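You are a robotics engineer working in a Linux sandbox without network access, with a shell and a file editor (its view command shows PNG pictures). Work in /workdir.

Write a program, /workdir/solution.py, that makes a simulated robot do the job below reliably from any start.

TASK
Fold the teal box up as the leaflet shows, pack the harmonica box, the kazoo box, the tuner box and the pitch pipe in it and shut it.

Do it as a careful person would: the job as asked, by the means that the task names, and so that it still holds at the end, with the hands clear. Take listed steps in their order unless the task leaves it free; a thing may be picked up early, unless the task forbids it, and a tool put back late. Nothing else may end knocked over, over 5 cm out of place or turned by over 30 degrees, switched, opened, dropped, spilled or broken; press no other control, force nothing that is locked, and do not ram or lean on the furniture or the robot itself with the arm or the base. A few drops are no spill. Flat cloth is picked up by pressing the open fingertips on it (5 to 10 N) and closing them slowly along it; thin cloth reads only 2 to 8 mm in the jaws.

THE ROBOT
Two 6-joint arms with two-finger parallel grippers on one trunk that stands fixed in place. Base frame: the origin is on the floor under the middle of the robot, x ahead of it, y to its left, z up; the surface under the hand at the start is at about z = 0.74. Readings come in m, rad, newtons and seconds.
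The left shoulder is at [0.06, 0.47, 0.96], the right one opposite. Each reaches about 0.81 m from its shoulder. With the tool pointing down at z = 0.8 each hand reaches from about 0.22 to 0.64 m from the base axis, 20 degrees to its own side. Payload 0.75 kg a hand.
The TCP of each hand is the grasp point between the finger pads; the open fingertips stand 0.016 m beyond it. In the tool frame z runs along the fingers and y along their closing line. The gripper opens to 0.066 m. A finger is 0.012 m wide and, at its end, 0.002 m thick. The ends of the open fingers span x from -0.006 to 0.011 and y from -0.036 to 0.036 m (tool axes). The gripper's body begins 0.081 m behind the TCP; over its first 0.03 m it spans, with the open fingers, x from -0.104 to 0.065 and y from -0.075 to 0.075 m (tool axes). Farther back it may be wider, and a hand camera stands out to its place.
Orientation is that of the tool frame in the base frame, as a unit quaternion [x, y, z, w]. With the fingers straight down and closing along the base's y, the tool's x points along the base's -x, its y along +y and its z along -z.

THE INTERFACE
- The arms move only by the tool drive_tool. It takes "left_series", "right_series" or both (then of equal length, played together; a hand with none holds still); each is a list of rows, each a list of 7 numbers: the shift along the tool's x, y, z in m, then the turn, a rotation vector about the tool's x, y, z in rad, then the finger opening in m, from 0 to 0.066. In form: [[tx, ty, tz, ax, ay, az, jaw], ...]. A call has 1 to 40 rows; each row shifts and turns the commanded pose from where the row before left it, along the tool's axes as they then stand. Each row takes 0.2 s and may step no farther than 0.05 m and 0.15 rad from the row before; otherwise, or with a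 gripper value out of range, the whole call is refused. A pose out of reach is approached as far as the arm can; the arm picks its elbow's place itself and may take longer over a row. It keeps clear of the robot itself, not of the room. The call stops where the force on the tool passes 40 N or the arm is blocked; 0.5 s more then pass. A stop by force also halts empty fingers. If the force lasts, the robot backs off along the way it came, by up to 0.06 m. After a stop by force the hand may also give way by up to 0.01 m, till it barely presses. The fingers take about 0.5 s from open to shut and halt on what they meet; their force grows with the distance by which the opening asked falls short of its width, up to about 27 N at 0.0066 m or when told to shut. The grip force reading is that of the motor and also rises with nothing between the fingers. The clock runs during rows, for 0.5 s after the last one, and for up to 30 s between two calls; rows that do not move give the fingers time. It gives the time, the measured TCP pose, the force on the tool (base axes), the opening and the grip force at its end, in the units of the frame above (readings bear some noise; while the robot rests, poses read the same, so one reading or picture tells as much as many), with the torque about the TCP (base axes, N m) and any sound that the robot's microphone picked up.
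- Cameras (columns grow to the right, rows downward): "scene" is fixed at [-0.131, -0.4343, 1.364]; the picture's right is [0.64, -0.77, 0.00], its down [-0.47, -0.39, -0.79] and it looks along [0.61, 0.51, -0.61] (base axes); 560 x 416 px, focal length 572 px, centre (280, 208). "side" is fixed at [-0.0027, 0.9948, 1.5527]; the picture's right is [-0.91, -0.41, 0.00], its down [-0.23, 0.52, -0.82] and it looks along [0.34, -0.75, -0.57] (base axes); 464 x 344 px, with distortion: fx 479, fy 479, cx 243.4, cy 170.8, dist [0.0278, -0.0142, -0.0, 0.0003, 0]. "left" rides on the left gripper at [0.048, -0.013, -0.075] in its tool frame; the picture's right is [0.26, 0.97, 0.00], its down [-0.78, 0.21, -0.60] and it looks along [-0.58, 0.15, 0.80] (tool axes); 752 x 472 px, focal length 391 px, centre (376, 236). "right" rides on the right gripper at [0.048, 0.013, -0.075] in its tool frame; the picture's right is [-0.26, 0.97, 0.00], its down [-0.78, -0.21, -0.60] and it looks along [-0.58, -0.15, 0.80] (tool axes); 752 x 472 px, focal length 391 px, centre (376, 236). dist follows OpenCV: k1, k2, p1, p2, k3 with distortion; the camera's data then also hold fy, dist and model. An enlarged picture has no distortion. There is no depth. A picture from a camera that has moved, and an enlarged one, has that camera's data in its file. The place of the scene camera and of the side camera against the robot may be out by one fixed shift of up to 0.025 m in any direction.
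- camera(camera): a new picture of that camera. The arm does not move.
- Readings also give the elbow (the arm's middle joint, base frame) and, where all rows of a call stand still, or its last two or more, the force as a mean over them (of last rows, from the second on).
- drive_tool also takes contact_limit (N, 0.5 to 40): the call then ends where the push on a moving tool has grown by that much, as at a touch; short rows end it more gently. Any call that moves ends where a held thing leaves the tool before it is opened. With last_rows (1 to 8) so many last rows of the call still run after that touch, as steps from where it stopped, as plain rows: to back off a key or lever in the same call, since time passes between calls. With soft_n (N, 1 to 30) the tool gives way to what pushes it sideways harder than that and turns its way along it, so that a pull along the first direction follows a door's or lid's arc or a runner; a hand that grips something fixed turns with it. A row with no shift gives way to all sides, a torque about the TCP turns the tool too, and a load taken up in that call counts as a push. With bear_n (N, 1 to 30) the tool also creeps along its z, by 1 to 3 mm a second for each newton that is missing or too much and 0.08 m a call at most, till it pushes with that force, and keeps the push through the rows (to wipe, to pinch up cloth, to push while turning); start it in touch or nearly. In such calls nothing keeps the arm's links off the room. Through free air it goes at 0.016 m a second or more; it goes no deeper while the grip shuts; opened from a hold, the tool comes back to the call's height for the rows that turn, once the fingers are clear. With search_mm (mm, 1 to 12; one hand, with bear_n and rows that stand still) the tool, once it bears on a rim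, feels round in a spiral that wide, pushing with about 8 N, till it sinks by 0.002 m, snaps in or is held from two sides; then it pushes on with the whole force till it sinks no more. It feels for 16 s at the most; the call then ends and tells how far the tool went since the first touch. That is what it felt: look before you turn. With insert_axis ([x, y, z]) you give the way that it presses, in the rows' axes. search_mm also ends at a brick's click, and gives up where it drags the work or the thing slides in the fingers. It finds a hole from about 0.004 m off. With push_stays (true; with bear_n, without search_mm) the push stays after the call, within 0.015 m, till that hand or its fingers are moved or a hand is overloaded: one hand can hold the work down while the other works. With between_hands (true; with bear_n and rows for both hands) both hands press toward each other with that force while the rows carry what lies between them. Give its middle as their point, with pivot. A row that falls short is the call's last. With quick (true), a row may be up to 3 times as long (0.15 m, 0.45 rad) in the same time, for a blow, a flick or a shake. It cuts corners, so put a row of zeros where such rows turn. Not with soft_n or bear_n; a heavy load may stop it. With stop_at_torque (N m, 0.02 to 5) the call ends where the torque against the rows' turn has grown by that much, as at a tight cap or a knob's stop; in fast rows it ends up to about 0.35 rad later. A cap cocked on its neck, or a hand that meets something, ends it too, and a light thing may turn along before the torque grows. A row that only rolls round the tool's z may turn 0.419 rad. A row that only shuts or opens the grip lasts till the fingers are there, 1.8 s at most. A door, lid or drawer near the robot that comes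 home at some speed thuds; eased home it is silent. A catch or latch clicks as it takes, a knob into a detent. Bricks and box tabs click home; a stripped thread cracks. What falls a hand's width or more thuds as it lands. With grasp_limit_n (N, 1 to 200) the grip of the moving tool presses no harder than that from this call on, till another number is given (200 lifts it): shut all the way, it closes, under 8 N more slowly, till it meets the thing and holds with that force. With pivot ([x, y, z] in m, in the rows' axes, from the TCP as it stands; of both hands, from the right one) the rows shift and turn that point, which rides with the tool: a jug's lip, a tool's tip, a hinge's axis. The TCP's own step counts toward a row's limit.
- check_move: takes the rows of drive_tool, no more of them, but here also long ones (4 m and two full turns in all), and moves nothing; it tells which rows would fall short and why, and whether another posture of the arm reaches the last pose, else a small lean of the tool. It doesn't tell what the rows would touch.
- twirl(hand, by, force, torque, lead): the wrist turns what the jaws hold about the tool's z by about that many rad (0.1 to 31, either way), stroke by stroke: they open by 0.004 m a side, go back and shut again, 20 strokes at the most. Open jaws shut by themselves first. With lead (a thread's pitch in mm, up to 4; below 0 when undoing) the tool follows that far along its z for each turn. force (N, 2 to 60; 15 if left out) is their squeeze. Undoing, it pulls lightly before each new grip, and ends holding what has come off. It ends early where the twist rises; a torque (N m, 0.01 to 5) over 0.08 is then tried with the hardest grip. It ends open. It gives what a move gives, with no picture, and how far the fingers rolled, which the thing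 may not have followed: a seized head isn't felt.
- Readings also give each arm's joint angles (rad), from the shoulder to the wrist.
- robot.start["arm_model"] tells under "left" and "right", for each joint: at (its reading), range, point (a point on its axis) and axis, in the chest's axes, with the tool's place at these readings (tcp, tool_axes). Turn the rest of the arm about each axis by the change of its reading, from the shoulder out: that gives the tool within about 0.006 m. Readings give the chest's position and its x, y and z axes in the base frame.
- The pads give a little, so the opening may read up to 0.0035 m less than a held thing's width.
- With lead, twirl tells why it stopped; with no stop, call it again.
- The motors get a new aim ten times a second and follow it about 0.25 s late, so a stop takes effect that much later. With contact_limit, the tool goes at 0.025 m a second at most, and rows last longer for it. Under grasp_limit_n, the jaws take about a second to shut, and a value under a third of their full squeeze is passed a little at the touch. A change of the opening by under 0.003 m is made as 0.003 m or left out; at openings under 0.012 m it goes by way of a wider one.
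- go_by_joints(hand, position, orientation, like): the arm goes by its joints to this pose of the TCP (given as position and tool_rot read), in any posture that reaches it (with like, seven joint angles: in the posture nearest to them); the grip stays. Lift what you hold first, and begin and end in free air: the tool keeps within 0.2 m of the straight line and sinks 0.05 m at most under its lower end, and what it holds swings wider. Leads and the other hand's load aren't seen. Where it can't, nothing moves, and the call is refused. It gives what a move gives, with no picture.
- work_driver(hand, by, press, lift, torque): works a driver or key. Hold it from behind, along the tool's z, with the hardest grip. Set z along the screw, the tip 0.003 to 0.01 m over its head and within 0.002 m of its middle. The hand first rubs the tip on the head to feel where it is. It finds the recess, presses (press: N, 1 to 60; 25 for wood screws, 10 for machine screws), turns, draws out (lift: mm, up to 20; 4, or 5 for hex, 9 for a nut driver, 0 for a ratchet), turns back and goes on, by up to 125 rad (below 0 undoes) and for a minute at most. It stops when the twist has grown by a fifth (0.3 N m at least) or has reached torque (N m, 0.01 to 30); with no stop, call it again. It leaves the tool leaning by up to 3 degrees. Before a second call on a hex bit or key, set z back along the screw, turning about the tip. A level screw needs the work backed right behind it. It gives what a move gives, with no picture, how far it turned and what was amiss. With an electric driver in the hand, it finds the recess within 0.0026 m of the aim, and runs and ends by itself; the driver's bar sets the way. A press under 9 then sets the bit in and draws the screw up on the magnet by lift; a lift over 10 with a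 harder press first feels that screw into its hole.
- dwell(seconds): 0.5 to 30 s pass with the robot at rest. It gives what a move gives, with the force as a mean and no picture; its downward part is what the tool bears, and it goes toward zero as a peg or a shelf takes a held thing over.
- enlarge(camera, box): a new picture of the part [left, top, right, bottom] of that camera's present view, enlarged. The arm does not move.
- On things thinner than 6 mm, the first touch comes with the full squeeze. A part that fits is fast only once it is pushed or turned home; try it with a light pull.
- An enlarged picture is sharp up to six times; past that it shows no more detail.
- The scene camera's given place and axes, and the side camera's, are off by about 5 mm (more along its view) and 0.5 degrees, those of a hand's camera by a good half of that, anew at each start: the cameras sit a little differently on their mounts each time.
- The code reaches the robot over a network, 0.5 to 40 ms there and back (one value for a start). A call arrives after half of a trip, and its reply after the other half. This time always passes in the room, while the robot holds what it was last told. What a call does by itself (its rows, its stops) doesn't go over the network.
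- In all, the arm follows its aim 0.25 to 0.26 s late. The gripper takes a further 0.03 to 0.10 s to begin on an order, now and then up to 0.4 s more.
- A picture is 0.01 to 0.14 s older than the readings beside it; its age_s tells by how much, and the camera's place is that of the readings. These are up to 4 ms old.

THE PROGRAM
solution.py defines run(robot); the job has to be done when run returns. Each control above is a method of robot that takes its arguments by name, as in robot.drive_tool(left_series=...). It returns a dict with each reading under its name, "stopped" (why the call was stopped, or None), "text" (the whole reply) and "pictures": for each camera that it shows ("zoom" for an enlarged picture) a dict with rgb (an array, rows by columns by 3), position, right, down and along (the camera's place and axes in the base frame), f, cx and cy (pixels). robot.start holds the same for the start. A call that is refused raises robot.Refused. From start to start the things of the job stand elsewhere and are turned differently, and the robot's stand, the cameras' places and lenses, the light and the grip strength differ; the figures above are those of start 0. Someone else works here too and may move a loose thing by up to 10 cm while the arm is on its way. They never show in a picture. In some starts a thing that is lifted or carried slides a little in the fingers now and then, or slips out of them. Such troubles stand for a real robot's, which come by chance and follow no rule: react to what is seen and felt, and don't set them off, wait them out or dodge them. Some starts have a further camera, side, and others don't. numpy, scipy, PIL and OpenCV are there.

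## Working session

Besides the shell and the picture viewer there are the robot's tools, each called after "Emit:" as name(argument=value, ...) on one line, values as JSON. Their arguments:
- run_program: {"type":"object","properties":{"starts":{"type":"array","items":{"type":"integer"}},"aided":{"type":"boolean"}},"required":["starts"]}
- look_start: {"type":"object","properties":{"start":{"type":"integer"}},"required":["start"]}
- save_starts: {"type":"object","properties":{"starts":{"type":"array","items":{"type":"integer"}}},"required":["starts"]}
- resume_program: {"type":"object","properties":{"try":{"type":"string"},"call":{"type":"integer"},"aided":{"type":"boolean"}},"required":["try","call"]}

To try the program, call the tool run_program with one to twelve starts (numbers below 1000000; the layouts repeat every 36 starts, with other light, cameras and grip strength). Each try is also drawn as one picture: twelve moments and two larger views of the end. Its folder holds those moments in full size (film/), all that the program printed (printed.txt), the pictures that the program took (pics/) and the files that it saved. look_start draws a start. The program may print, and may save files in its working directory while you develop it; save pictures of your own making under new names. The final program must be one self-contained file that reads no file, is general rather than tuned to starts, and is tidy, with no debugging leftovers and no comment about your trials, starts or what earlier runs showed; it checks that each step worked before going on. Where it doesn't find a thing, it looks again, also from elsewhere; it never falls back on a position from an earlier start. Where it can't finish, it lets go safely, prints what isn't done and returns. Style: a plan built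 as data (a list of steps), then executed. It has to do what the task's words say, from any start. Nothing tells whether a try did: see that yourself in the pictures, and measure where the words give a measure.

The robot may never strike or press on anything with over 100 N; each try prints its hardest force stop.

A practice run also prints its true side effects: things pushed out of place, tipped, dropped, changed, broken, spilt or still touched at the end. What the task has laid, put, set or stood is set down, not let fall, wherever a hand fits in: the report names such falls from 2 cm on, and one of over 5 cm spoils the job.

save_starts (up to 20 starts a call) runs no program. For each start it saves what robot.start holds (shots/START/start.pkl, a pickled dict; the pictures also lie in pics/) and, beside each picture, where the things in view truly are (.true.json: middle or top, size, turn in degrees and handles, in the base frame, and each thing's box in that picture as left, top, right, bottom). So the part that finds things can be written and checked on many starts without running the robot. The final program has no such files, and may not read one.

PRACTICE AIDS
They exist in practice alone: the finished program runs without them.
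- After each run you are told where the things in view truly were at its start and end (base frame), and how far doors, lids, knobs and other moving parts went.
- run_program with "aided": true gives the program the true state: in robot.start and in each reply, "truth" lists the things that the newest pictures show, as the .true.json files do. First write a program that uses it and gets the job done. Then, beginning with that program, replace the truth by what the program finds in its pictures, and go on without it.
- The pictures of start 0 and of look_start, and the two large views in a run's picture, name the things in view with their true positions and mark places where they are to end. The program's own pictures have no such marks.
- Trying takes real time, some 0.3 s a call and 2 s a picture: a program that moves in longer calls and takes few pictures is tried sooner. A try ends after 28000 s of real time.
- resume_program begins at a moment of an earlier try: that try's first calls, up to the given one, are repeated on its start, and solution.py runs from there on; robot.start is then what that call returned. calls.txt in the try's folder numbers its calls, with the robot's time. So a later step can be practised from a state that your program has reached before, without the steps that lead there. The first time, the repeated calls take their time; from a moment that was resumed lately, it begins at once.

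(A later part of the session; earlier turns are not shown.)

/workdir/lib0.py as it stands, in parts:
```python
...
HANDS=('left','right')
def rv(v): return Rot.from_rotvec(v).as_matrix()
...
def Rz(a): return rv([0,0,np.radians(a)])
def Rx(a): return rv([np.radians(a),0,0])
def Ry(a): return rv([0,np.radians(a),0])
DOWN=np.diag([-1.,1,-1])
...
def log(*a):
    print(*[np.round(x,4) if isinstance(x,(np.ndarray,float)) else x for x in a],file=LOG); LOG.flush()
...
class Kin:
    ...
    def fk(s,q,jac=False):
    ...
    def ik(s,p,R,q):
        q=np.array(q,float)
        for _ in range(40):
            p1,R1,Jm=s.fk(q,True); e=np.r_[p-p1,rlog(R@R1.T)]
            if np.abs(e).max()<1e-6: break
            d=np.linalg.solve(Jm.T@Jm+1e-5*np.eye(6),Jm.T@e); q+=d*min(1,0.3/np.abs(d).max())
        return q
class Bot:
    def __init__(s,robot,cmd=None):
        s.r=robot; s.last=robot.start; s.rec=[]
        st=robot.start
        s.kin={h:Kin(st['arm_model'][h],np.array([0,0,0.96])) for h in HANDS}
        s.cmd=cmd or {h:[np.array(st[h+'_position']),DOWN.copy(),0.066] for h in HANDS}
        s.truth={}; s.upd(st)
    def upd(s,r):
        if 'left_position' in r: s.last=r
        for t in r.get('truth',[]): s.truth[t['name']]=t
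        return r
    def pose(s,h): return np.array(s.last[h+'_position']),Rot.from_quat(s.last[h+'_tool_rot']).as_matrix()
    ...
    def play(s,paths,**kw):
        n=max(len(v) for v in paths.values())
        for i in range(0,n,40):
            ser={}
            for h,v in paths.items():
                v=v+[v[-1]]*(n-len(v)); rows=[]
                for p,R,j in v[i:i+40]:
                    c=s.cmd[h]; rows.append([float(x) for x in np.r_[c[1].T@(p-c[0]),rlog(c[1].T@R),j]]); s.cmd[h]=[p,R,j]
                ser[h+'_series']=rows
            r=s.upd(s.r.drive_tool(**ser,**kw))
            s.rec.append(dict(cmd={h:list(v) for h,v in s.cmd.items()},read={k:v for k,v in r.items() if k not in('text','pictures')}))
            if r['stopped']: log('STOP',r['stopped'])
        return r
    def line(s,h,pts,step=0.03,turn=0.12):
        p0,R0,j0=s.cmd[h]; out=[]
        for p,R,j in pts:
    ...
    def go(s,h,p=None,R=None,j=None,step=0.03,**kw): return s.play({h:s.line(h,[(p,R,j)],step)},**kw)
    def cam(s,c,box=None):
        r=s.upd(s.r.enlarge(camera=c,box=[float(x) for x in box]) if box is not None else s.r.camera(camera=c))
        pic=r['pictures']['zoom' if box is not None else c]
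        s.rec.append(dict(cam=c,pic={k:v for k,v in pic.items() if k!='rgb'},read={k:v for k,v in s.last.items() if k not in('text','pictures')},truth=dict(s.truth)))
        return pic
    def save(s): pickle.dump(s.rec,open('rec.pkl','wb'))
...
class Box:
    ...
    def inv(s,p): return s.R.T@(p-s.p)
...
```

View /workdir/tmp/m.png

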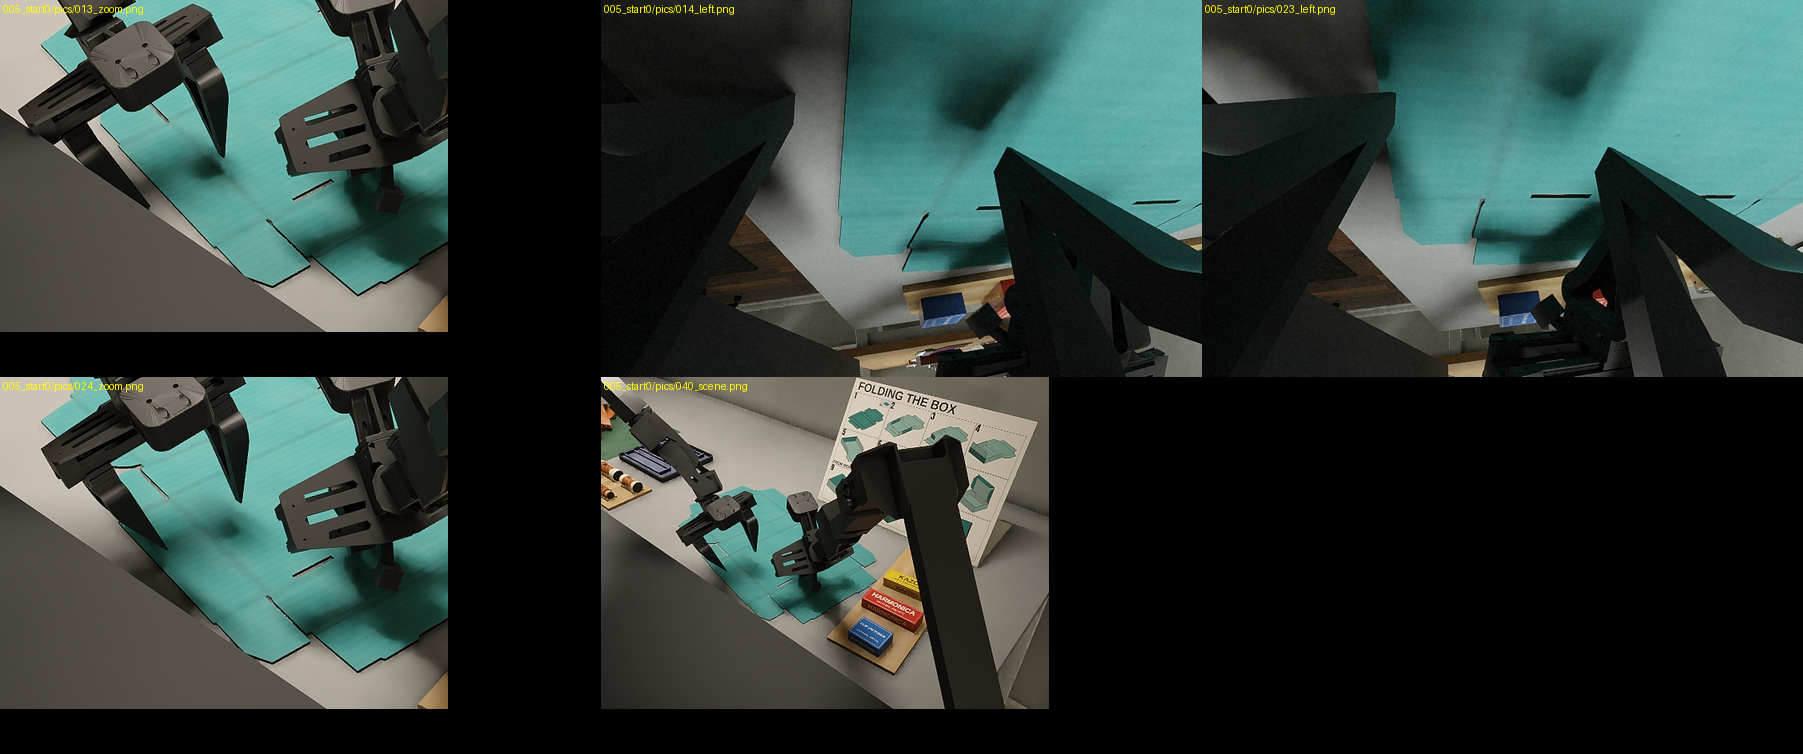

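```bash
cd /workdir; cat > an1.py <<'EOF'
import pickle,numpy as np,os
os.chdir('tmp'); import sys; sys.path.insert(0,'..')
from lib0 import *
os.chdir('..')
st=pickle.load(open('shots/0/start.pkl','rb'))
kin={h:Kin(st['arm_model'][h],np.array([0,0,0.96])) for h in HANDS}
rec=pickle.load(open('runs/004_start0/rec.pkl','rb'))
np.set_printoptions(linewidth=200,suppress=True,precision=1)
prev={h:kin[h].q0 for h in HANDS}
for r in rec:
    if 'cmd' not in r: continue
    for h in HANDS:
        q=np.array(r['read'][h+'_joint angles'])[J]
        qc=kin[h].ik(r['cmd'][h][0],r['cmd'][h][1],q)
        d=qc-prev[h]; prev[h]=qc
        if np.abs(d).max()>0.01:
            p,R=kin[h].fk(q)
            print(h[0],'move',np.round(d*1000),'err',(q-qc)*1000,'fk-read',(p-r['read'][h+'_position'])*1000)
EOF
python3 an1.py
```

```text
l move [-142.   99.  214.  571. -306.  532.] err [  1.8   0.5 -21.8 -14.9  27.6   7.7] fk-read [ 0.   0.1 -0.7]
r move [  0. -10.  13.  -0. -17.   3.] err [ -0.3  11.2 -12.3   1.7  17.   -3.5] fk-read [ 0.1 -0.  -0.6]
l move [    0.     0.    -1.    -1.     1. -1570.] err [  1.7   0.1 -11.1  -5.9  18.6   7. ] fk-read [-0.2  0.   0. ]
l move [ 153. -119.   90. -570.    4. 1054.] err [-1.2 17.3  0.6  2.3  8.1 -7.4] fk-read [0.1 0.4 0.1]
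l move [-334. -105.  444.  500. -323. -763.] err [ -1.9  14.2 -23.7 -17.3  26.6  15.7] fk-read [ 0.1 -0.2 -0.1]
l move [   96.   830. -1235.  -373.   751.   258.] err [-6.4  0.8 -6.5 -0.2 18.9 -8. ] fk-read [0.3 0.3 0.2]
l move [ 230. -419.  609. -167. -356.  855.] err [ -3.2  26.5 -15.1   1.9  18.6 -15.4] fk-read [-0.4 -0.4  0.1]
l move [ -280.    64.   -93.   348.   184. -1651.] err [ 2.1 -7.3  7.  -5.9 11.4 10.2] fk-read [-0.1  0.2 -0.2]
l move [ 297.  467. -869. -528.  472.  964.] err [ -36.1  -17.4    0.    66.   -27.6 -127.8] fk-read [0.2 0.2 0.4]
l move [-323. -597. 1188.  646. -979. -212.] err [ -64.    57.   -14.4  104.6   81.  -181.5] fk-read [-0.1 -0.1 -0. ]
l move [  355.   632. -1129.  -610.  1026.  -103.] err [ -22.9  -18.8    0.    42.2  -22.7 -133.3] fk-read [-0.2  0.1 -0.1]
l move [-215. -466.  668.  349. -649.  167.] err [ -59.3    7.8   52.8   96.2    5.  -170.7] fk-read [-0.1 -0.  -0.3]
l move [ 308.  -34.  355. -596. -132. -812.] err [ -41.3  -80.8  143.2   69.8 -136.6 -124.7] fk-read [-0.1  0.  -0.1]
l move [-252.   69. -243.  466.  -48.  245.] err [ -47.7  -48.1   97.8  111.5  -36.9 -179.1] fk-read [-0.  -0.2  0.2]
l move [-176. -151.  141.  314.   83.  -76.] err [ -64.    52.4   -8.5   84.6   57.7 -168.2] fk-read [-0.1  0.6 -0.4]
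l move [  267.   658. -1326.  -419.  1015.  -164.] err [ -44.8 -361.3  703.8   66.5 -365.4 -113.7] fk-read [ 0.2  0.3 -0. ]
l move [  -0. -116.  235.    6. -118.   10.] err [ -44.8 -241.1  462.    57.2 -242.1 -125.3] fk-read [0.3 0.1 0.1]
l move [-91. -87. 167. 144. -89. 521.] err [  -0.5    5.3   -0.   -15.7    6.3 -398.7] fk-read [ 0.2  0.4 -0.2]
l move [ -34. -100.  206.  109. -331. 1183.] err [ -15.7  -84.5  235.9   52.4  -59.5 -418. ] fk-read [-0.4  0.1 -0.1]
l move [ -325. -1295.  1524.  -190.  -498.  -899.] err [-343.5  364.9 -252.5  140.7   17.4 -727.7] fk-read [0.3 0.  0. ]
r move [  324.  1056. -1325.   145.   502.  -622.] err [-43.6 -54.    0.   -7.4  22.9 147.6] fk-read [-0.   0.1 -0.7]
r move [ 411.  130. -219. -695. -145. -658.] err [-407.2 -181.2  266.5  617.5  142.1  742.2] fk-read [-0.1 -0.3 -0.2]
r move [-471. -120.  380.  920.  -12. 1046.] err [-353.3 -434.2 1200.   736.3 -640.    17.4] fk-read [-0.   0.2  0.2]
r move [ 380.   17. -245. -705.  150. -857.] err [-419.3 -335.2  600.   662.4 -188.3  674.8] fk-read [ 0.  -0.1 -0.3]
r move [ -0.   5. -10.  -0.   5.  -2.] err [-419.3 -335.1  600.   662.9 -183.1  674.5] fk-read [-0.3 -0.2 -0.3]
r move [-171.  119.  -56.  534. -115. 1204.] err [-337.  -548.1 1200.   606.  -689.3  290.3] fk-read [ 0.4 -0.  -0.2]
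r move [  -53.    59.   -73.    52.   177. -1144.] err [-369.5 -524.9 1200.   664.1 -709.6  218.6] fk-read [ 0.3 -0.2 -0.3]
r move [-163. -371.  695.  147. -497.  369.] err [-256.5 -464.5 1172.2  796.5 -602.1   -0.6] fk-read [ 0.3  0.1 -0.2]
r move [ 361. -412.  704. -697. -616. -294.] err [-237.9 -114.    71.1  461.1  117.8  596.3] fk-read [-0.2  0.1  0.3]
r move [  -2.  413. -851.   80.  670.  -58.] err [-375.6 -292.8  498.   535.2 -162.8  583.8] fk-read [0.3 0.1 0.1]
r move [-148.  298. -490.  233.  223. -368.] err [-355.  -580.1 1200.   560.1 -618.2  442.2] fk-read [ 0.5 -0.3 -0.8]
```

```bash
cd /workdir; python3 - <<'EOF'
import pickle
rec=pickle.load(open('runs/004_start0/rec.pkl','rb'))
base=set(rec[0]['read'])
n=0
for i,r in enumerate(rec):
    ex={k:v for k,v in r['read'].items() if k not in base and 'allow' not in k}
    if ex and 'cmd' in r and n<6: print(i,ex,r['read']['left_joint angles']); n+=1
EOF
```

```text
3 {'left_mean force': [-1.46, 1.24, -0.58], 'right_mean force': [1.38, 1.09, 0.65]} [0.789, 0.496, 0.0, 1.309, 0.559, 1.372, 1.464]
4 {'left_mean force': [-1.7, 1.41, -0.26], 'right_mean force': [1.64, 0.96, 1.13]} [0.789, 0.496, 0.0, 1.309, 0.559, 1.372, 1.464]
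7 {'left_mean force': [-0.63, 0.09, 2.76], 'right_mean force': [0.71, 0.96, 0.42]} [0.789, 0.496, 0.0, 1.319, 0.565, 1.36, -0.108]
13 {'left_mean force': [8.93, -5.66, -0.08], 'right_mean force': [0.88, 0.81, 0.57]} [0.604, 0.286, 0.0, 1.845, 0.489, 1.049, 0.19]
16 {'left_mean force': [-19.56, 16.5, 1.27], 'right_mean force': [0.35, 0.37, 0.4]} [0.696, 1.108, 0.0, 0.613, 0.126, 1.796, 0.426]
19 {'left_mean force': [12.83, -17.13, -3.18], 'right_mean force': [0.56, 0.33, 0.19]} [0.929, 0.709, 0.0, 1.225, -0.04, 1.435, 1.274]
```

```bash
cd /workdir; cat > outl.py <<'EOF'
import json,numpy as np,cv2
from scipy.optimize import least_squares
from scipy.spatial.transform import Rotation as Rot
def proj(c,P):
    d=P-np.array(c['position']); z=d@np.array(c['along'])
    return np.stack([c['cx']+c['f']*(d@np.array(c['right']))/z, c['cy']+c['f']*(d@np.array(c['down']))/z],-1)
b=[0.39,0.088];a=np.radians(-11); S=4000
X,Y=np.meshgrid(np.arange(-0.17,0.17,1/S),np.arange(0.35,-0.2,-1/S))
P=np.stack([b[0]+X*np.cos(a)-Y*np.sin(a),b[1]+X*np.sin(a)+Y*np.cos(a),0*X+0.743],-1)
out=np.zeros(X.shape,np.float32)
for f in ['000_scene','008_zoom','009_zoom','010_zoom','011_zoom']:
    c=json.load(open(f'runs/002_start0/pics/{f}.json')); im=cv2.imread(f'runs/002_start0/pics/{f}.png').astype(np.float32)
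    t=(im[...,0]+im[...,1])/2-im[...,2]; t=t+12; t=t/np.maximum(cv2.dilate(cv2.GaussianBlur(t,(0,0),1),np.ones((9,9))),30)
    uv=proj(c,P).astype(np.float32)-0.5
    w=cv2.remap(t,uv[...,0],uv[...,1],cv2.INTER_LINEAR)
    m=(uv[...,0]>1)&(uv[...,0]<558)&(uv[...,1]>1)&(uv[...,1]<414)
    out[m]=w[m]
m=(cv2.GaussianBlur(out,(0,0),1)>0.55).astype(np.uint8)
cs,_=cv2.findContours(m,cv2.RETR_LIST,cv2.CHAIN_APPROX_NONE)
for c in sorted(cs,key=len)[::-1][:4]:
    p=cv2.approxPolyDP(c,2.5,True)[:,0]
    xy=np.stack([p[:,0]/S-0.17,0.35-p[:,1]/S],1)*1000
    print(' '.join('(%.1f,%.1f)'%tuple(v) for v in xy-[5.4,25.3]))
EOF
python3 outl.py
```

```text
(-74.7,312.9) (-75.9,311.9) (-87.4,274.4) (-88.9,272.7) (-93.4,271.9) (-94.9,265.7) (-131.9,250.9) (-133.4,249.2) (-133.7,178.7) (-126.4,164.2) (-117.7,150.4) (-108.9,140.9) (-101.4,135.9) (-94.7,133.9) (-94.2,129.4) (-94.7,128.2) (-97.7,126.7) (-97.9,78.9) (-100.2,75.4) (-101.4,76.2) (-101.4,131.7) (-134.2,131.2) (-144.7,109.9) (-144.7,78.2) (-146.7,74.7) (-147.2,-74.6) (-145.2,-75.3) (-145.2,-98.1) (-140.2,-124.0) (-134.7,-134.3) (-101.9,-133.8) (-101.7,-75.8) (-99.9,-74.8) (-98.7,-77.6) (-99.7,-82.8) (-99.9,-127.0) (-95.7,-127.8) (-92.2,-179.3) (-72.4,-179.6) (-69.9,-182.6) (-39.4,-182.8) (-36.1,-179.8) (-5.9,-179.6) (35.6,-179.8) (38.8,-183.1) (69.3,-183.1) (72.6,-180.1) (83.1,-179.8) (91.6,-177.6) (92.8,-175.6) (95.3,-130.1) (96.6,-128.3) (99.3,-127.8) (100.1,-126.3) (100.3,-84.1) (98.6,-78.8) (99.1,-76.3) (100.6,-75.6) (101.8,-76.3) (102.6,-134.8) (134.6,-135.1) (145.3,-114.3) (145.1,-77.6) (147.1,-74.6) (147.3,73.2) (145.3,75.2) (145.6,110.7) (135.1,130.7) (102.8,130.4) (102.1,76.4) (101.3,74.9) (99.6,74.7) (98.3,78.4) (98.6,126.4) (94.3,127.9) (94.6,131.9) (95.6,133.4) (104.8,136.7) (110.3,140.4) (117.1,147.7) (124.3,158.2)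 (133.1,175.9) (134.1,180.2) (133.6,196.9) (135.1,202.9) (134.8,249.2) (95.1,265.2) (94.6,271.2) (89.8,271.9) (88.8,273.2) (77.6,312.2)
(-72.9,-69.8) (-71.9,-67.8) (-38.9,-67.8) (-35.1,-68.6) (-35.1,-72.1) (-35.9,-73.1) (-72.2,-72.8)
(35.6,-69.3) (36.3,-68.3) (72.6,-68.3) (73.3,-71.6) (72.8,-73.1) (69.8,-73.6) (36.1,-73.3)
```

```bash
cd /workdir; cat > vis0.py <<'EOF'
import numpy as np,cv2
from scipy.optimize import least_squares
from scipy.ndimage import map_coordinates
from scipy.spatial.transform import Rotation as Rot
HALF=np.array([(0,-178.3),(35.3,-178.3),(38.3,-181.3),(68.3,-181.3),(71.3,-178.3),(91,-178.3),(94,-128),(94,-126),(98.5,-126),(98.5,-82),(97.2,-77),(97.2,-75),(100.3,-75),(100.3,-133.2),(132.7,-133.2),(143,-113.3),(143,-74),(145,-74),(145,74),(143,74),(143,108.2),(132.7,128.2),(100.3,128.2),(100.3,74),(96.7,74),(96.7,124.5),(93,124.5),(93,131),(100,133.5),(108,138.5),(115.5,146),(123,157),(131,173.5),(132,177),(132,245.5),(93.3,261),(93.3,267.5),(87.3,267.5),(75.5,307.3),(0,307.3)])/1000
OUT=np.vstack([HALF,(HALF*[-1,1])[::-1]])
SLOTS=[np.array([(s*35.3,-67.7),(s*71.8,-67.7),(s*71.8,-72.7),(s*35.3,-72.7)])/1000 for s in(1,-1)]
S=4000;X0,Y0=-0.35,-0.4
def _sdf():
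    m=np.zeros((int(0.95*S),int(0.7*S)),np.uint8)
    f=lambda p:np.round((p-[X0,Y0])*S*16).astype(np.int32)
    cv2.fillPoly(m,[f(OUT)],1,shift=4)
    cv2.fillPoly(m,[f(s) for s in SLOTS],0,shift=4)
    return (cv2.distanceTransform(1-m,cv2.DIST_L2,5)-cv2.distanceTransform(m,cv2.DIST_L2,5))/S
SDF=_sdf()
def sdf(xy): return map_coordinates(SDF,[(xy[:,1]-Y0)*S,(xy[:,0]-X0)*S],order=1,mode='nearest')
def tealness(rgb):
    im=cv2.GaussianBlur(rgb.astype(np.float32),(0,0),0.7)
    R,G,B=im[...,0],im[...,1],im[...,2]
    t=np.minimum(G,B*1.15)-R
    return t,t/(G+12),im.max(2)
def edges(rgb,hand=True):
    t,r,v=tealness(rgb)
    m=((r>0.25)&(t>14)).astype(np.uint8)
    top=cv2.dilate(t*m,np.ones((7,7)))
    soft=t/np.maximum(top,14)
    m2=((soft>0.5)&(cv2.dilate(m,np.ones((3,3)))>0)&(r>0.12)).astype(np.uint8)
    dark=cv2.morphologyEx(((v<60)&(m==0)).astype(np.uint8),cv2.MORPH_OPEN,np.ones((13,13) if hand else (5,5)))
    bad=cv2.dilate(dark,np.ones((25,25) if hand else (7,7)))>0
    P=[]
    for ax in (0,1):
        a=(slice(None,-1),slice(None)) if ax==0 else (slice(None),slice(None,-1)); b=(slice(1,None),slice(None)) if ax==0 else (slice(None),slice(1,None))
        e=(m2[a]!=m2[b])&~bad[a]&(np.abs(soft[a]-soft[b])>0.12)
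        y,x=np.nonzero(e); f=np.clip((0.5-soft[a][e])/(soft[b][e]-soft[a][e]),0,1)
        P.append(np.stack([x+0.5+(f if ax==1 else 0),y+0.5+(f if ax==0 else 0)],1))
    return np.vstack(P)
def camR(c): return Rot.from_matrix(np.column_stack([c['right'],c['down'],c['along']])).as_matrix()
def fitcam(c,rgb,bp,bR,hand=True):
    uv=edges(rgb,hand); d=np.column_stack([(uv-[c['cx'],c['cy']])/c['f'],np.ones(len(uv))])
    C0=bR.T@(np.array(c['position'])-bp); R0=bR.T@camR(c)
    def res(x):
        R=Rot.from_rotvec(x[3:]).as_matrix()@R0; C=C0+x[:3]
        w=d@R.T; s=(0.003-C[2])/np.minimum(w[:,2],-0.05)
        return np.r_[sdf(C[:2]+w[:,:2]*s[:,None])*c['f']/s, x[:3]/0.01, x[3:]/0.05]
    x=np.zeros(6)
    for sc in (20,6,2,0.8):
        o=least_squares(res,x,loss='cauchy',f_scale=sc,x_scale=[.01]*3+[.03]*3,diff_step=None); x=o.x
    r=res(x)[:-6]; cov=np.linalg.inv(o.jac.T@o.jac)
    return bp+bR@(C0+x[:3]), bR@Rot.from_rotvec(x[3:]).as_matrix()@R0, r, np.sqrt(np.diag(cov)),uv
EOF
cat > an2.py <<'EOF'
import pickle,numpy as np,os,glob,sys,json
from vis0 import *
np.set_printoptions(linewidth=200,suppress=True,precision=1)
d=sys.argv[1]; rec=[r for r in pickle.load(open(d+'/rec.pkl','rb')) if 'cam' in r]
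files=sorted(f for f in glob.glob(d+'/pics/*.png') if '/000_' not in f)
bp=np.array([float(sys.argv[2]),float(sys.argv[3]),0.74]); bR=Rot.from_euler('z',float(sys.argv[4]),degrees=True).as_matrix()
out=[];ims=[]
for r,f in zip(rec,files):
    h=r['cam']
    if h not in('left','right'): continue
    rgb=cv2.imread(f)[...,::-1]; c=r['pic']
    C,R,res,sd,uv=fitcam(c,rgb,bp,bR)
    p=np.array(r['read'][h+'_position']); Rt=Rot.from_quat(r['read'][h+'_tool_rot']).as_matrix()
    dR=R@camR(c).T; ptrue=C+dR@(p-c['position'])
    w=Rot.from_matrix(dR).as_rotvec()
    print(h[0],len(res),'inl %.2f'%np.mean(np.abs(res)<1.5),'dTCP',(ptrue-p)*1000,'rot base',np.degrees(w),'tool',np.degrees(Rt.T@w),'sd',sd[:3]*1000,r['read'][h+'_joint angles'][-2:])
    out.append(dict(h=h,C=C,R=R,pic=c,read=r['read'],sd=sd,inl=np.mean(np.abs(res)<1.5)))
    im=cv2.imread(f)
    for (u,v),e in zip(uv,res): im[int(v),int(u)]=(0,255,0) if abs(e)<1.5 else (0,0,255)
    ims.append(im)
pickle.dump(out,open(d+'/fit.pkl','wb'))
cv2.imwrite('tmp/m.png',np.vstack([np.hstack(ims[i:i+2]) for i in (0,2)]))
EOF
time python3 an2.py runs/004_start0 0.39 0.088 -11
```

```text
l 1936 inl 0.78 dTCP [-0.6  0.4 -5.6] rot base [ 0.4 -1.7 -1.1] tool [-0.9 -1.1  1.5] sd [0.1 0.1 0.1] [1.049, 0.19]
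l 1310 inl 0.32 dTCP [ 39.2 -21.8  28.8] rot base [12.5 24.6  2.2] tool [-4.3 27.2 -3. ] sd [2.1 1.  0.4] [1.796, 0.426]
l 1539 inl 0.83 dTCP [ 0.9  1.4 -3.6] rot base [ 0.3 -1.4 -1.5] tool [ 0.1 -1.7  1.1] sd [0.1 0.1 0.1] [1.435, 1.274]
l 1243 inl 0.72 dTCP [ 1.7  0.2 -5.5] rot base [ 0.1 -0.9 -1.2] tool [-1.1 -0.   1. ] sd [0.2 0.1 0.1] [1.613, -0.351]
l 1088 inl 0.46 dTCP [ 19.9 -18.  -29.4] rot base [ 5.2 -2.5  3.4] tool [-4.7  1.  -4.6] sd [0.1 0.2 0.2] [2.046, 0.475]
l 1440 inl 0.67 dTCP [-0.9 -0.7 -5.9] rot base [ 0.7 -1.6 -0.9] tool [-1.2 -1.1  1.1] sd [0.1 0.3 0.2] [1.169, 0.206]
l 1130 inl 0.63 dTCP [-0.4 -5.3 -3.6] rot base [ 0.4 -1.1 -0.6] tool [-1.2 -0.6 -0.1] sd [0.2 0.1 0.1] [2.098, 0.154]
l 1178 inl 0.38 dTCP [ 59.7  29.5 -51.2] rot base [-13.6   9.  -11.4] tool [12.7  6.  14.1] sd [0.2 0.2 0.2] [1.477, 0.284]
l 1455 inl 0.15 dTCP [27.9 51.1 10.1] rot base [-11.5   8.  -12.8] tool [  2.  -14.2  12.3] sd [0.3 0.2 0.1] [1.201, -0.482]
l 1846 inl 0.62 dTCP [ 1.3 -0.3 -4.4] rot base [ 0.1 -1.2 -1.3] tool [-1.1 -0.3  1.3] sd [0.1 0.1 0. ] [1.257, -0.291]
l 1392 inl 0.71 dTCP [ 0.6 -0.1 -5.8] rot base [ 0.2 -1.2 -1. ] tool [-1.2 -0.1  1.1] sd [0.2 0.1 0.1] [1.435, -0.358]
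l 2053 inl 0.85 dTCP [ 0.8 -0.8 -4.6] rot base [ 0.  -0.8 -0.9] tool [-1.1 -0.   0.5] sd [0.2 0.2 0. ] [2.03, -0.468]
l 1866 inl 0.87 dTCP [ 0.5 -1.  -4.7] rot base [ 0.1 -1.  -0.7] tool [-1.1 -0.3  0.3] sd [0.1 0.2 0. ] [2.187, -0.22]
l 1475 inl 0.96 dTCP [-0.6  0.7 -5. ] rot base [ 0.2 -1.5 -1. ] tool [-0.3 -1.6  0.7] sd [0.1 0.1 0. ] [1.789, 0.944]
r 2278 inl 0.73 dTCP [-3.3  3.4  4.8] rot base [ 0.8 -0.3 -2.1] tool [-0.8 -1.   1.9] sd [0.2 0.2 0.2] [1.984, 0.035]
r 2212 inl 0.78 dTCP [-3.9  2.1  4.3] rot base [ 1.1 -0.2 -2.1] tool [-1.  -1.1  1.8] sd [0.2 0.1 0.1] [1.957, -0.028]
r 2278 inl 0.49 dTCP [ 2.2 -2.5  4.5] rot base [-0.8  0.5 -3. ] tool [-1.4 -1.5  2.4] sd [0.1 0.  0.1] [1.164, 0.293]
r 1979 inl 0.85 dTCP [-4.   1.7  4.8] rot base [ 0.7 -0.4 -2.5] tool [-0.9 -1.4  2. ] sd [0.2 0.1 0.1] [1.775, 0.091]
r 2526 inl 0.75 dTCP [1.9 0.2 5.1] rot base [-0.   0.3 -2.9] tool [-1.6 -0.5  2.4] sd [0.1 0.1 0. ] [1.152, 0.911]
r 1801 inl 0.78 dTCP [ 0.  -1.7  5.2] rot base [-0.1  0.5 -3. ] tool [-0.5 -1.9  2.3] sd [0.1 0.  0.1] [1.311, -0.305]
r 2822 inl 0.12 dTCP [-40.2 123.1  19.7] rot base [-11.2  -6.8 -17.4] tool [  3.7 -19.6   8.7] sd [0.3 0.1 0.2] [0.92, -0.155]
r 2162 inl 0.59 dTCP [-5.4  1.4  4.4] rot base [ 1.3 -0.1 -2.7] tool [-0.6 -1.3  2.6] sd [0.1 0.1 0.1] [1.025, 0.148]
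r 2177 inl 0.67 dTCP [-4.2  1.9  5.8] rot base [ 0.7 -0.2 -2.7] tool [-0.7 -1.3  2.4] sd [0.1 0.2 0.2] [1.419, 0.075]
r 2209 inl 0.68 dTCP [-2.6 -1.   5.3] rot base [ 0.6  0.1 -3. ] tool [-0.1 -1.8  2.5] sd [0.1 0.  0.1] [1.182, -0.435]
real	0m6.974s
user	0m10.457s
sys	0m0.255s
```

```bash
cd /workdir
python3 - <<'EOF'
s=open('lib0.py').read()
s=s.replace("""s.truth={}; s.upd(st)""","""s.truth={}; s.upd(st)
    def jump(s,h,p,R):
        r=s.upd(s.r.go_by_joints(hand=h,position=[float(x) for x in p],orientation=[float(x) for x in Rot.from_matrix(R).as_quat()]))
        s.cmd[h]=[np.array(p,float),R,s.cmd[h][2]]
        s.rec.append(dict(cmd={h:list(v) for h,v in s.cmd.items()},read={k:v for k,v in r.items() if k not in('text','pictures')}))""")
s=s.replace("if r['stopped']: log('STOP',r['stopped'])","if r['stopped']: log('STOP',r['stopped'])\n            elif not r['text'].strip().split('\\n')[-1].startswith('chest'): log('TEXT',r['text'].strip().split('\\n')[-1])")
s+='''
SHO={'left':np.array([0.06,0.47,0.96]),'right':np.array([0.06,-0.47,0.96])}
def reach(h,p,R): return np.linalg.norm(p-0.2*R[:,2]-SHO[h])
'''
open('lib0.py','w').write(s)
EOF
cat > exp.py <<'EOF'
def run(robot):
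    b=Bot(robot); B=Box(b); rng=np.random.default_rng(1)
    for h,sg,n in (('left',-1,14),('right',1,10)):
        b.jump(h,b.pose(h)[0],DOWN)
        for k in range(n):
            while True:
                az=np.degrees(np.arctan2(*(B.p-SHO[h])[1::-1]))
                R=Rz(az)@Ry(rng.uniform(-45,15))@Rx(rng.uniform(-30,30))@Rz(rng.uniform(-100,100))@DOWN
                look=R@np.array([-0.36,-0.1*sg,0.92]); tgt=B.P(*rng.uniform(-.04,.04,2),0)+[0,-0.04*sg,0]
                p=tgt-look*rng.uniform(0.22,0.34)-R@np.array([0.048,0.013*sg,-0.075])
                if reach(h,p,R)<0.575 and reach(h,p,R)>0.25 and p[2]>0.85 and look[2]<-0.75 and 0.27<p[0]<0.5: break
            b.go(h,p,R); b.go(h); b.cam(h)
            if k%2==0:
                for i in range(7):
                    b.go(h,p+rng.normal(size=3)*0.005,rv(rng.normal(size=3)*0.01)@R)
                b.cam(h)
        b.go(h,SHO[h]+[0.25,sg*0.1,0.05],DOWN)
    b.save()
EOF
cat lib0.py exp.py > solution.py
```

```text
(no output)
```

Emit:
run_program(starts=[2], aided=true)

```text
start 2: the program ran to its end; ended at 153 s after 172 calls; force stops 0; side effects: none; picture: runs/006_start2/film.png
truly, at the start (base frame, m): teal box middle [0.399, 0.106, 0.741], turned 19.0 degrees; harmonica box middle [0.383, -0.19, 0.759], turned -88.0 degrees; teal box inside top [0.398, 0.107, 0.743], turned 19.0 degrees; kazoo box middle [0.456, -0.186, 0.759], turned -85.0 degrees; tuner box middle [0.309, -0.195, 0.759], turned -91.0 degrees; pitch pipe middle [0.533, -0.181, 0.757], turned -86.0 degrees; goods board middle [0.423, -0.188, 0.744], turned -86.0 degrees; teal box left side middle [0.285, 0.066, 0.741], turned to 0.0 degrees (shut 90.0, open 0.0); teal box left front ear middle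 [0.318, -0.031, 0.741], turned to -0.0 degrees (shut 90.0, open 0.0); teal box left back ear middle [0.252, 0.161, 0.741], turned to 0.0 degrees (shut 90.0, open 0.0); teal box inner wall middle [0.449, -0.041, 0.741], turned to -0.0 degrees (shut 90.0, open 0.0); teal box front wall middle [0.432, 0.01, 0.741], turned to -0.0 degrees (shut 90.0, open 0.0); teal box wall top middle [0.441, -0.016, 0.741], turned to -0.0 degrees (shut 90.0, open 0.0); teal box back wall middle [0.366, 0.201, 0.741], turned to -0.0 degrees (shut 90.0, open 0.0); teal box left lid wing middle [0.229, 0.258, 0.741], turned to 0.0 degrees (shut 90.0, open 0.0); teal box lid middle [0.334, 0.291, 0.741], turned to 0.0 degrees (shut 90.0, open 0.0)
truly, at the end (base frame, m): teal box middle [0.399, 0.106, 0.741], turned 19.0 degrees; harmonica box middle [0.383, -0.19, 0.759], turned -88.0 degrees; teal box inside top [0.398, 0.107, 0.743], turned 19.0 degrees; kazoo box middle [0.456, -0.186, 0.759], turned -85.0 degrees; tuner box middle [0.309, -0.195, 0.759], turned -91.0 degrees; pitch pipe middle [0.533, -0.181, 0.757], turned -86.0 degrees; teal box lid flap middle [0.304, 0.377, 0.741], turned to 0.0 degrees (shut 90.0, open 0.0); teal box lid middle [0.334, 0.291, 0.741], turned to 0.0 degrees (shut 90.0, open 0.0); recorder foot joint middle [0.33, 0.53, 0.762], turned -90.0 degrees; teal box left lid wing middle [0.229, 0.258, 0.741], turned to 0.0 degrees (shut 90.0, open 0.0); teal box right lid wing middle [0.437, 0.33, 0.741], turned to 0.0 degrees (shut 90.0, open 0.0); teal box back wall middle [0.366, 0.201, 0.741], turned to -0.0 degrees (shut 90.0, open 0.0); goods board middle [0.423, -0.188, 0.744], turned -86.0 degrees; teal box left back ear middle [0.252, 0.161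, 0.741], turned to 0.0 degrees (shut 90.0, open 0.0); teal box right back ear middle [0.48, 0.24, 0.741], turned to 0.0 degrees (shut 90.0, open 0.0); recorder middle joint middle [0.267, 0.605, 0.76], turned -90.0 degrees
truly, parts that move: teal box left side turns from 90 (shut) to 0 (open) degrees: 0 at the start, 0 to 0 on the way, 0 at the end; teal box left front ear turns from 90 (shut) to 0 (open) degrees: -0 at the start, -0 to -0 on the way, -0 at the end; teal box left back ear turns from 90 (shut) to 0 (open) degrees: 0 at the start, 0 to 0 on the way, 0 at the end; teal box inner wall turns from 90 (shut) to 0 (open) degrees: -0 at the start, -0 to -0 on the way, -0 at the end; teal box front wall turns from 90 (shut) to 0 (open) degrees: -0 at the start, -0 to -0 on the way, -0 at the end; teal box wall top turns from 90 (shut) to 0 (open) degrees: -0 at the start, -0 to -0 on the way, -0 at the end; teal box back wall turns from 90 (shut) to 0 (open) degrees: -0 at the start, -0 to -0 on the way, -0 at the end; teal box left lid wing turns from 90 (shut) to 0 (open) degrees: 0 at the start, 0 to 0 on the way, 0 at the end
```

```bash
cd /workdir; d=$(ls -d runs/* | tail -1); cat $d/log.txt; python3 an2.py $d 0.399 0.106 19 | cut -c1-110
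```

```text
l 1722 inl 0.75 dTCP [-1.2  2.8  0.8] rot base [ 1.2  0.1 -2.7] tool [-0.4 -0.   2.9] sd [0.2 0.3 0.1] [0.979,
l 1783 inl 0.71 dTCP [-0.9  2.9  1.1] rot base [ 1.2  0.1 -2.7] tool [-0.4 -0.   2.9] sd [0.2 0.2 0.1] [0.974,
l 1102 inl 0.71 dTCP [-0.9  0.4 -0.1] rot base [-0.1  0.2 -2.8] tool [ 0.4 -0.3  2.8] sd [0.1 0.2 0.1] [1.25, 
l 1403 inl 0.98 dTCP [-1.4 -0.6 -1.1] rot base [ 0.5  0.  -3. ] tool [0.6 0.  3. ] sd [0.1 0.2 0.1] [1.342, 2.
l 1424 inl 0.98 dTCP [-1.2 -0.6 -0.8] rot base [ 0.5  0.1 -3. ] tool [0.6 0.  3. ] sd [0.1 0.1 0.1] [1.356, 2.
l 1473 inl 0.93 dTCP [-0.5  2.   1.1] rot base [ 0.3  0.2 -2.7] tool [-0.4 -0.1  2.7] sd [0.1 0.2 0. ] [1.29, 
l 1090 inl 0.79 dTCP [-1.4  0.2 -0.4] rot base [ 0.3  0.4 -2.8] tool [ 0.3 -0.3  2.8] sd [0.1 0.2 0.1] [1.325,
l 1100 inl 0.84 dTCP [-1.3 -0.1 -0.5] rot base [ 0.2  0.3 -2.8] tool [ 0.3 -0.3  2.8] sd [0.1 0.1 0.1] [1.3, 1
l 1935 inl 0.62 dTCP [-0.6  2.6  1.4] rot base [ 0.5 -1.3 -2.2] tool [-0.6 -0.2  2.5] sd [0.1 0.1 0.1] [0.681,
l 1934 inl 0.11 dTCP [137.8 -27.7  -1. ] rot base [ 6.5 35.6 -2.3] tool [ 9.  34.9  4.1] sd [0.7 0.6 0.2] [1.3
l 2028 inl 0.12 dTCP [147.1 -19.8  -8.8] rot base [ 4.5 38.2 -3.6] tool [12.  36.2  5.9] sd [0.7 0.7 0.3] [1.3
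l 1472 inl 0.95 dTCP [0.1 1.7 0.8] rot base [ 0.1  0.4 -2.7] tool [-0.5 -0.   2.7] sd [0.1 0.2 0.1] [1.567, -0
l 1180 inl 0.97 dTCP [2.  2.6 2. ] rot base [-0.3 -0.7 -2.6] tool [-0.6  0.6  2.6] sd [0.1 0.2 0.2] [1.426, -1
l 1294 inl 0.99 dTCP [2.  2.2 2.2] rot base [-0.3 -0.7 -2.7] tool [-0.5  0.6  2.6] sd [0.1 0.2 0.1] [1.393, -1
l 2457 inl 0.67 dTCP [1.3 2.  1.3] rot base [-1.1 -1.  -2. ] tool [-0.6 -0.1  2.4] sd [0.  0.1 0. ] [1.539, -0
l 1527 inl 0.74 dTCP [0.1 2.2 1.5] rot base [ 0.6 -1.2 -2.6] tool [-0.7  0.3  2.8] sd [0.2 0.1 0.1] [0.866, -1
l 1514 inl 0.73 dTCP [0.4 2.3 1.6] rot base [ 0.7 -1.2 -2.6] tool [-0.7  0.3  2.8] sd [0.2 0.1 0.1] [0.846, -1
l 984 inl 0.73 dTCP [0.6 2.8 0.6] rot base [ 0.1 -1.5 -2.3] tool [ 0.3 -0.5  2.7] sd [0.3 0.4 0.2] [0.668, 0.6
l 1311 inl 0.79 dTCP [0.5 2.  1.1] rot base [-1.4 -1.  -2.1] tool [ 0.3 -0.5  2.7] sd [0.2 0.2 0. ] [1.642, 0.
l 1247 inl 0.87 dTCP [0.5 2.1 1.1] rot base [-1.5 -1.  -2.1] tool [ 0.3 -0.5  2.7] sd [0.2 0.2 0. ] [1.648, 0.
l 1383 inl 0.79 dTCP [-1.   0.7 -0.3] rot base [-0.1  0.6 -2.7] tool [ 0.2 -0.5  2.7] sd [0.1 0.2 0.2] [1.503,
r 1503 inl 0.97 dTCP [ 1.2 -2.9  4.6] rot base [ 2.3  1.3 -1.6] tool [ 0.9 -1.8  2.3] sd [0.1 0.  0.1] [0.702,
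r 1665 inl 0.91 dTCP [ 1.2 -2.9  4.2] rot base [ 2.3  1.3 -1.6] tool [ 0.8 -1.8  2.3] sd [0.1 0.  0.1] [0.707,
r 1719 inl 0.92 dTCP [-2.5 -2.3  3.8] rot base [ 2.1  1.8 -1.1] tool [-1.4 -2.   1.7] sd [0.1 0.1 0.1] [1.009,
r 1517 inl 0.84 dTCP [-0.3 -0.2  8.4] rot base [ 2.7  1.1 -1.3] tool [-2.1 -2.2  1. ] sd [0.2 0.1 0.2] [1.26, 
r 1387 inl 0.94 dTCP [-0.7 -0.3  8.1] rot base [ 2.8  1.  -1.2] tool [-2.  -2.3  0.9] sd [0.2 0.1 0.2] [1.285,
r 1619 inl 0.80 dTCP [-2.3 -2.2  4.5] rot base [ 2.2  1.7 -1.1] tool [-1.9 -1.6  1.6] sd [0.2 0.1 0.1] [1.061,
r 2110 inl 0.73 dTCP [-3.7 -3.6 -0.3] rot base [ 1.2  2.6 -0.7] tool [-2.7 -0.5  0.9] sd [0.1 0.1 0.1] [1.274,
r 2158 inl 0.71 dTCP [-3.5 -3.6  0.1] rot base [ 1.3  2.6 -0.6] tool [-2.8 -0.5  0.8] sd [0.1 0.1 0.1] [1.307,
r 1865 inl 0.73 dTCP [-2.8 -2.5  1. ] rot base [ 1.7  2.5 -0.3] tool [-2.5 -1.7  0.4] sd [0.1 0.1 0.1] [1.456,
r 2049 inl 0.90 dTCP [ 4.6 -0.9  9.9] rot base [ 2.   0.8 -2.5] tool [-2.4 -1.   2. ] sd [0.1 0.  0.1] [0.85, 
r 2099 inl 0.89 dTCP [ 4.4 -1.   9.7] rot base [ 2.   0.8 -2.4] tool [-2.4 -1.   2. ] sd [0.1 0.  0.1] [0.852,
r 1640 inl 0.97 dTCP [-0.2 -2.8  3.7] rot base [ 2.2  1.7 -0.9] tool [-0.2 -2.3  1.8] sd [0.1 0.  0.1] [0.963,
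r 1569 inl 0.96 dTCP [-2.  -3.   1.4] rot base [ 1.8  2.2 -0.5] tool [-0.8 -2.5  1.2] sd [0.1 0.1 0.1] [1.169,
r 1574 inl 0.93 dTCP [-1.8 -3.   1.5] rot base [ 1.8  2.2 -0.5] tool [-0.8 -2.5  1.2] sd [0.1 0.1 0.1] [1.166,
r 1572 inl 0.83 dTCP [-2.5 -1.2  5.4] rot base [ 1.7  1.8 -1.4] tool [-1.9  0.2  2.1] sd [0.1 0.1 0.1] [0.867,
```

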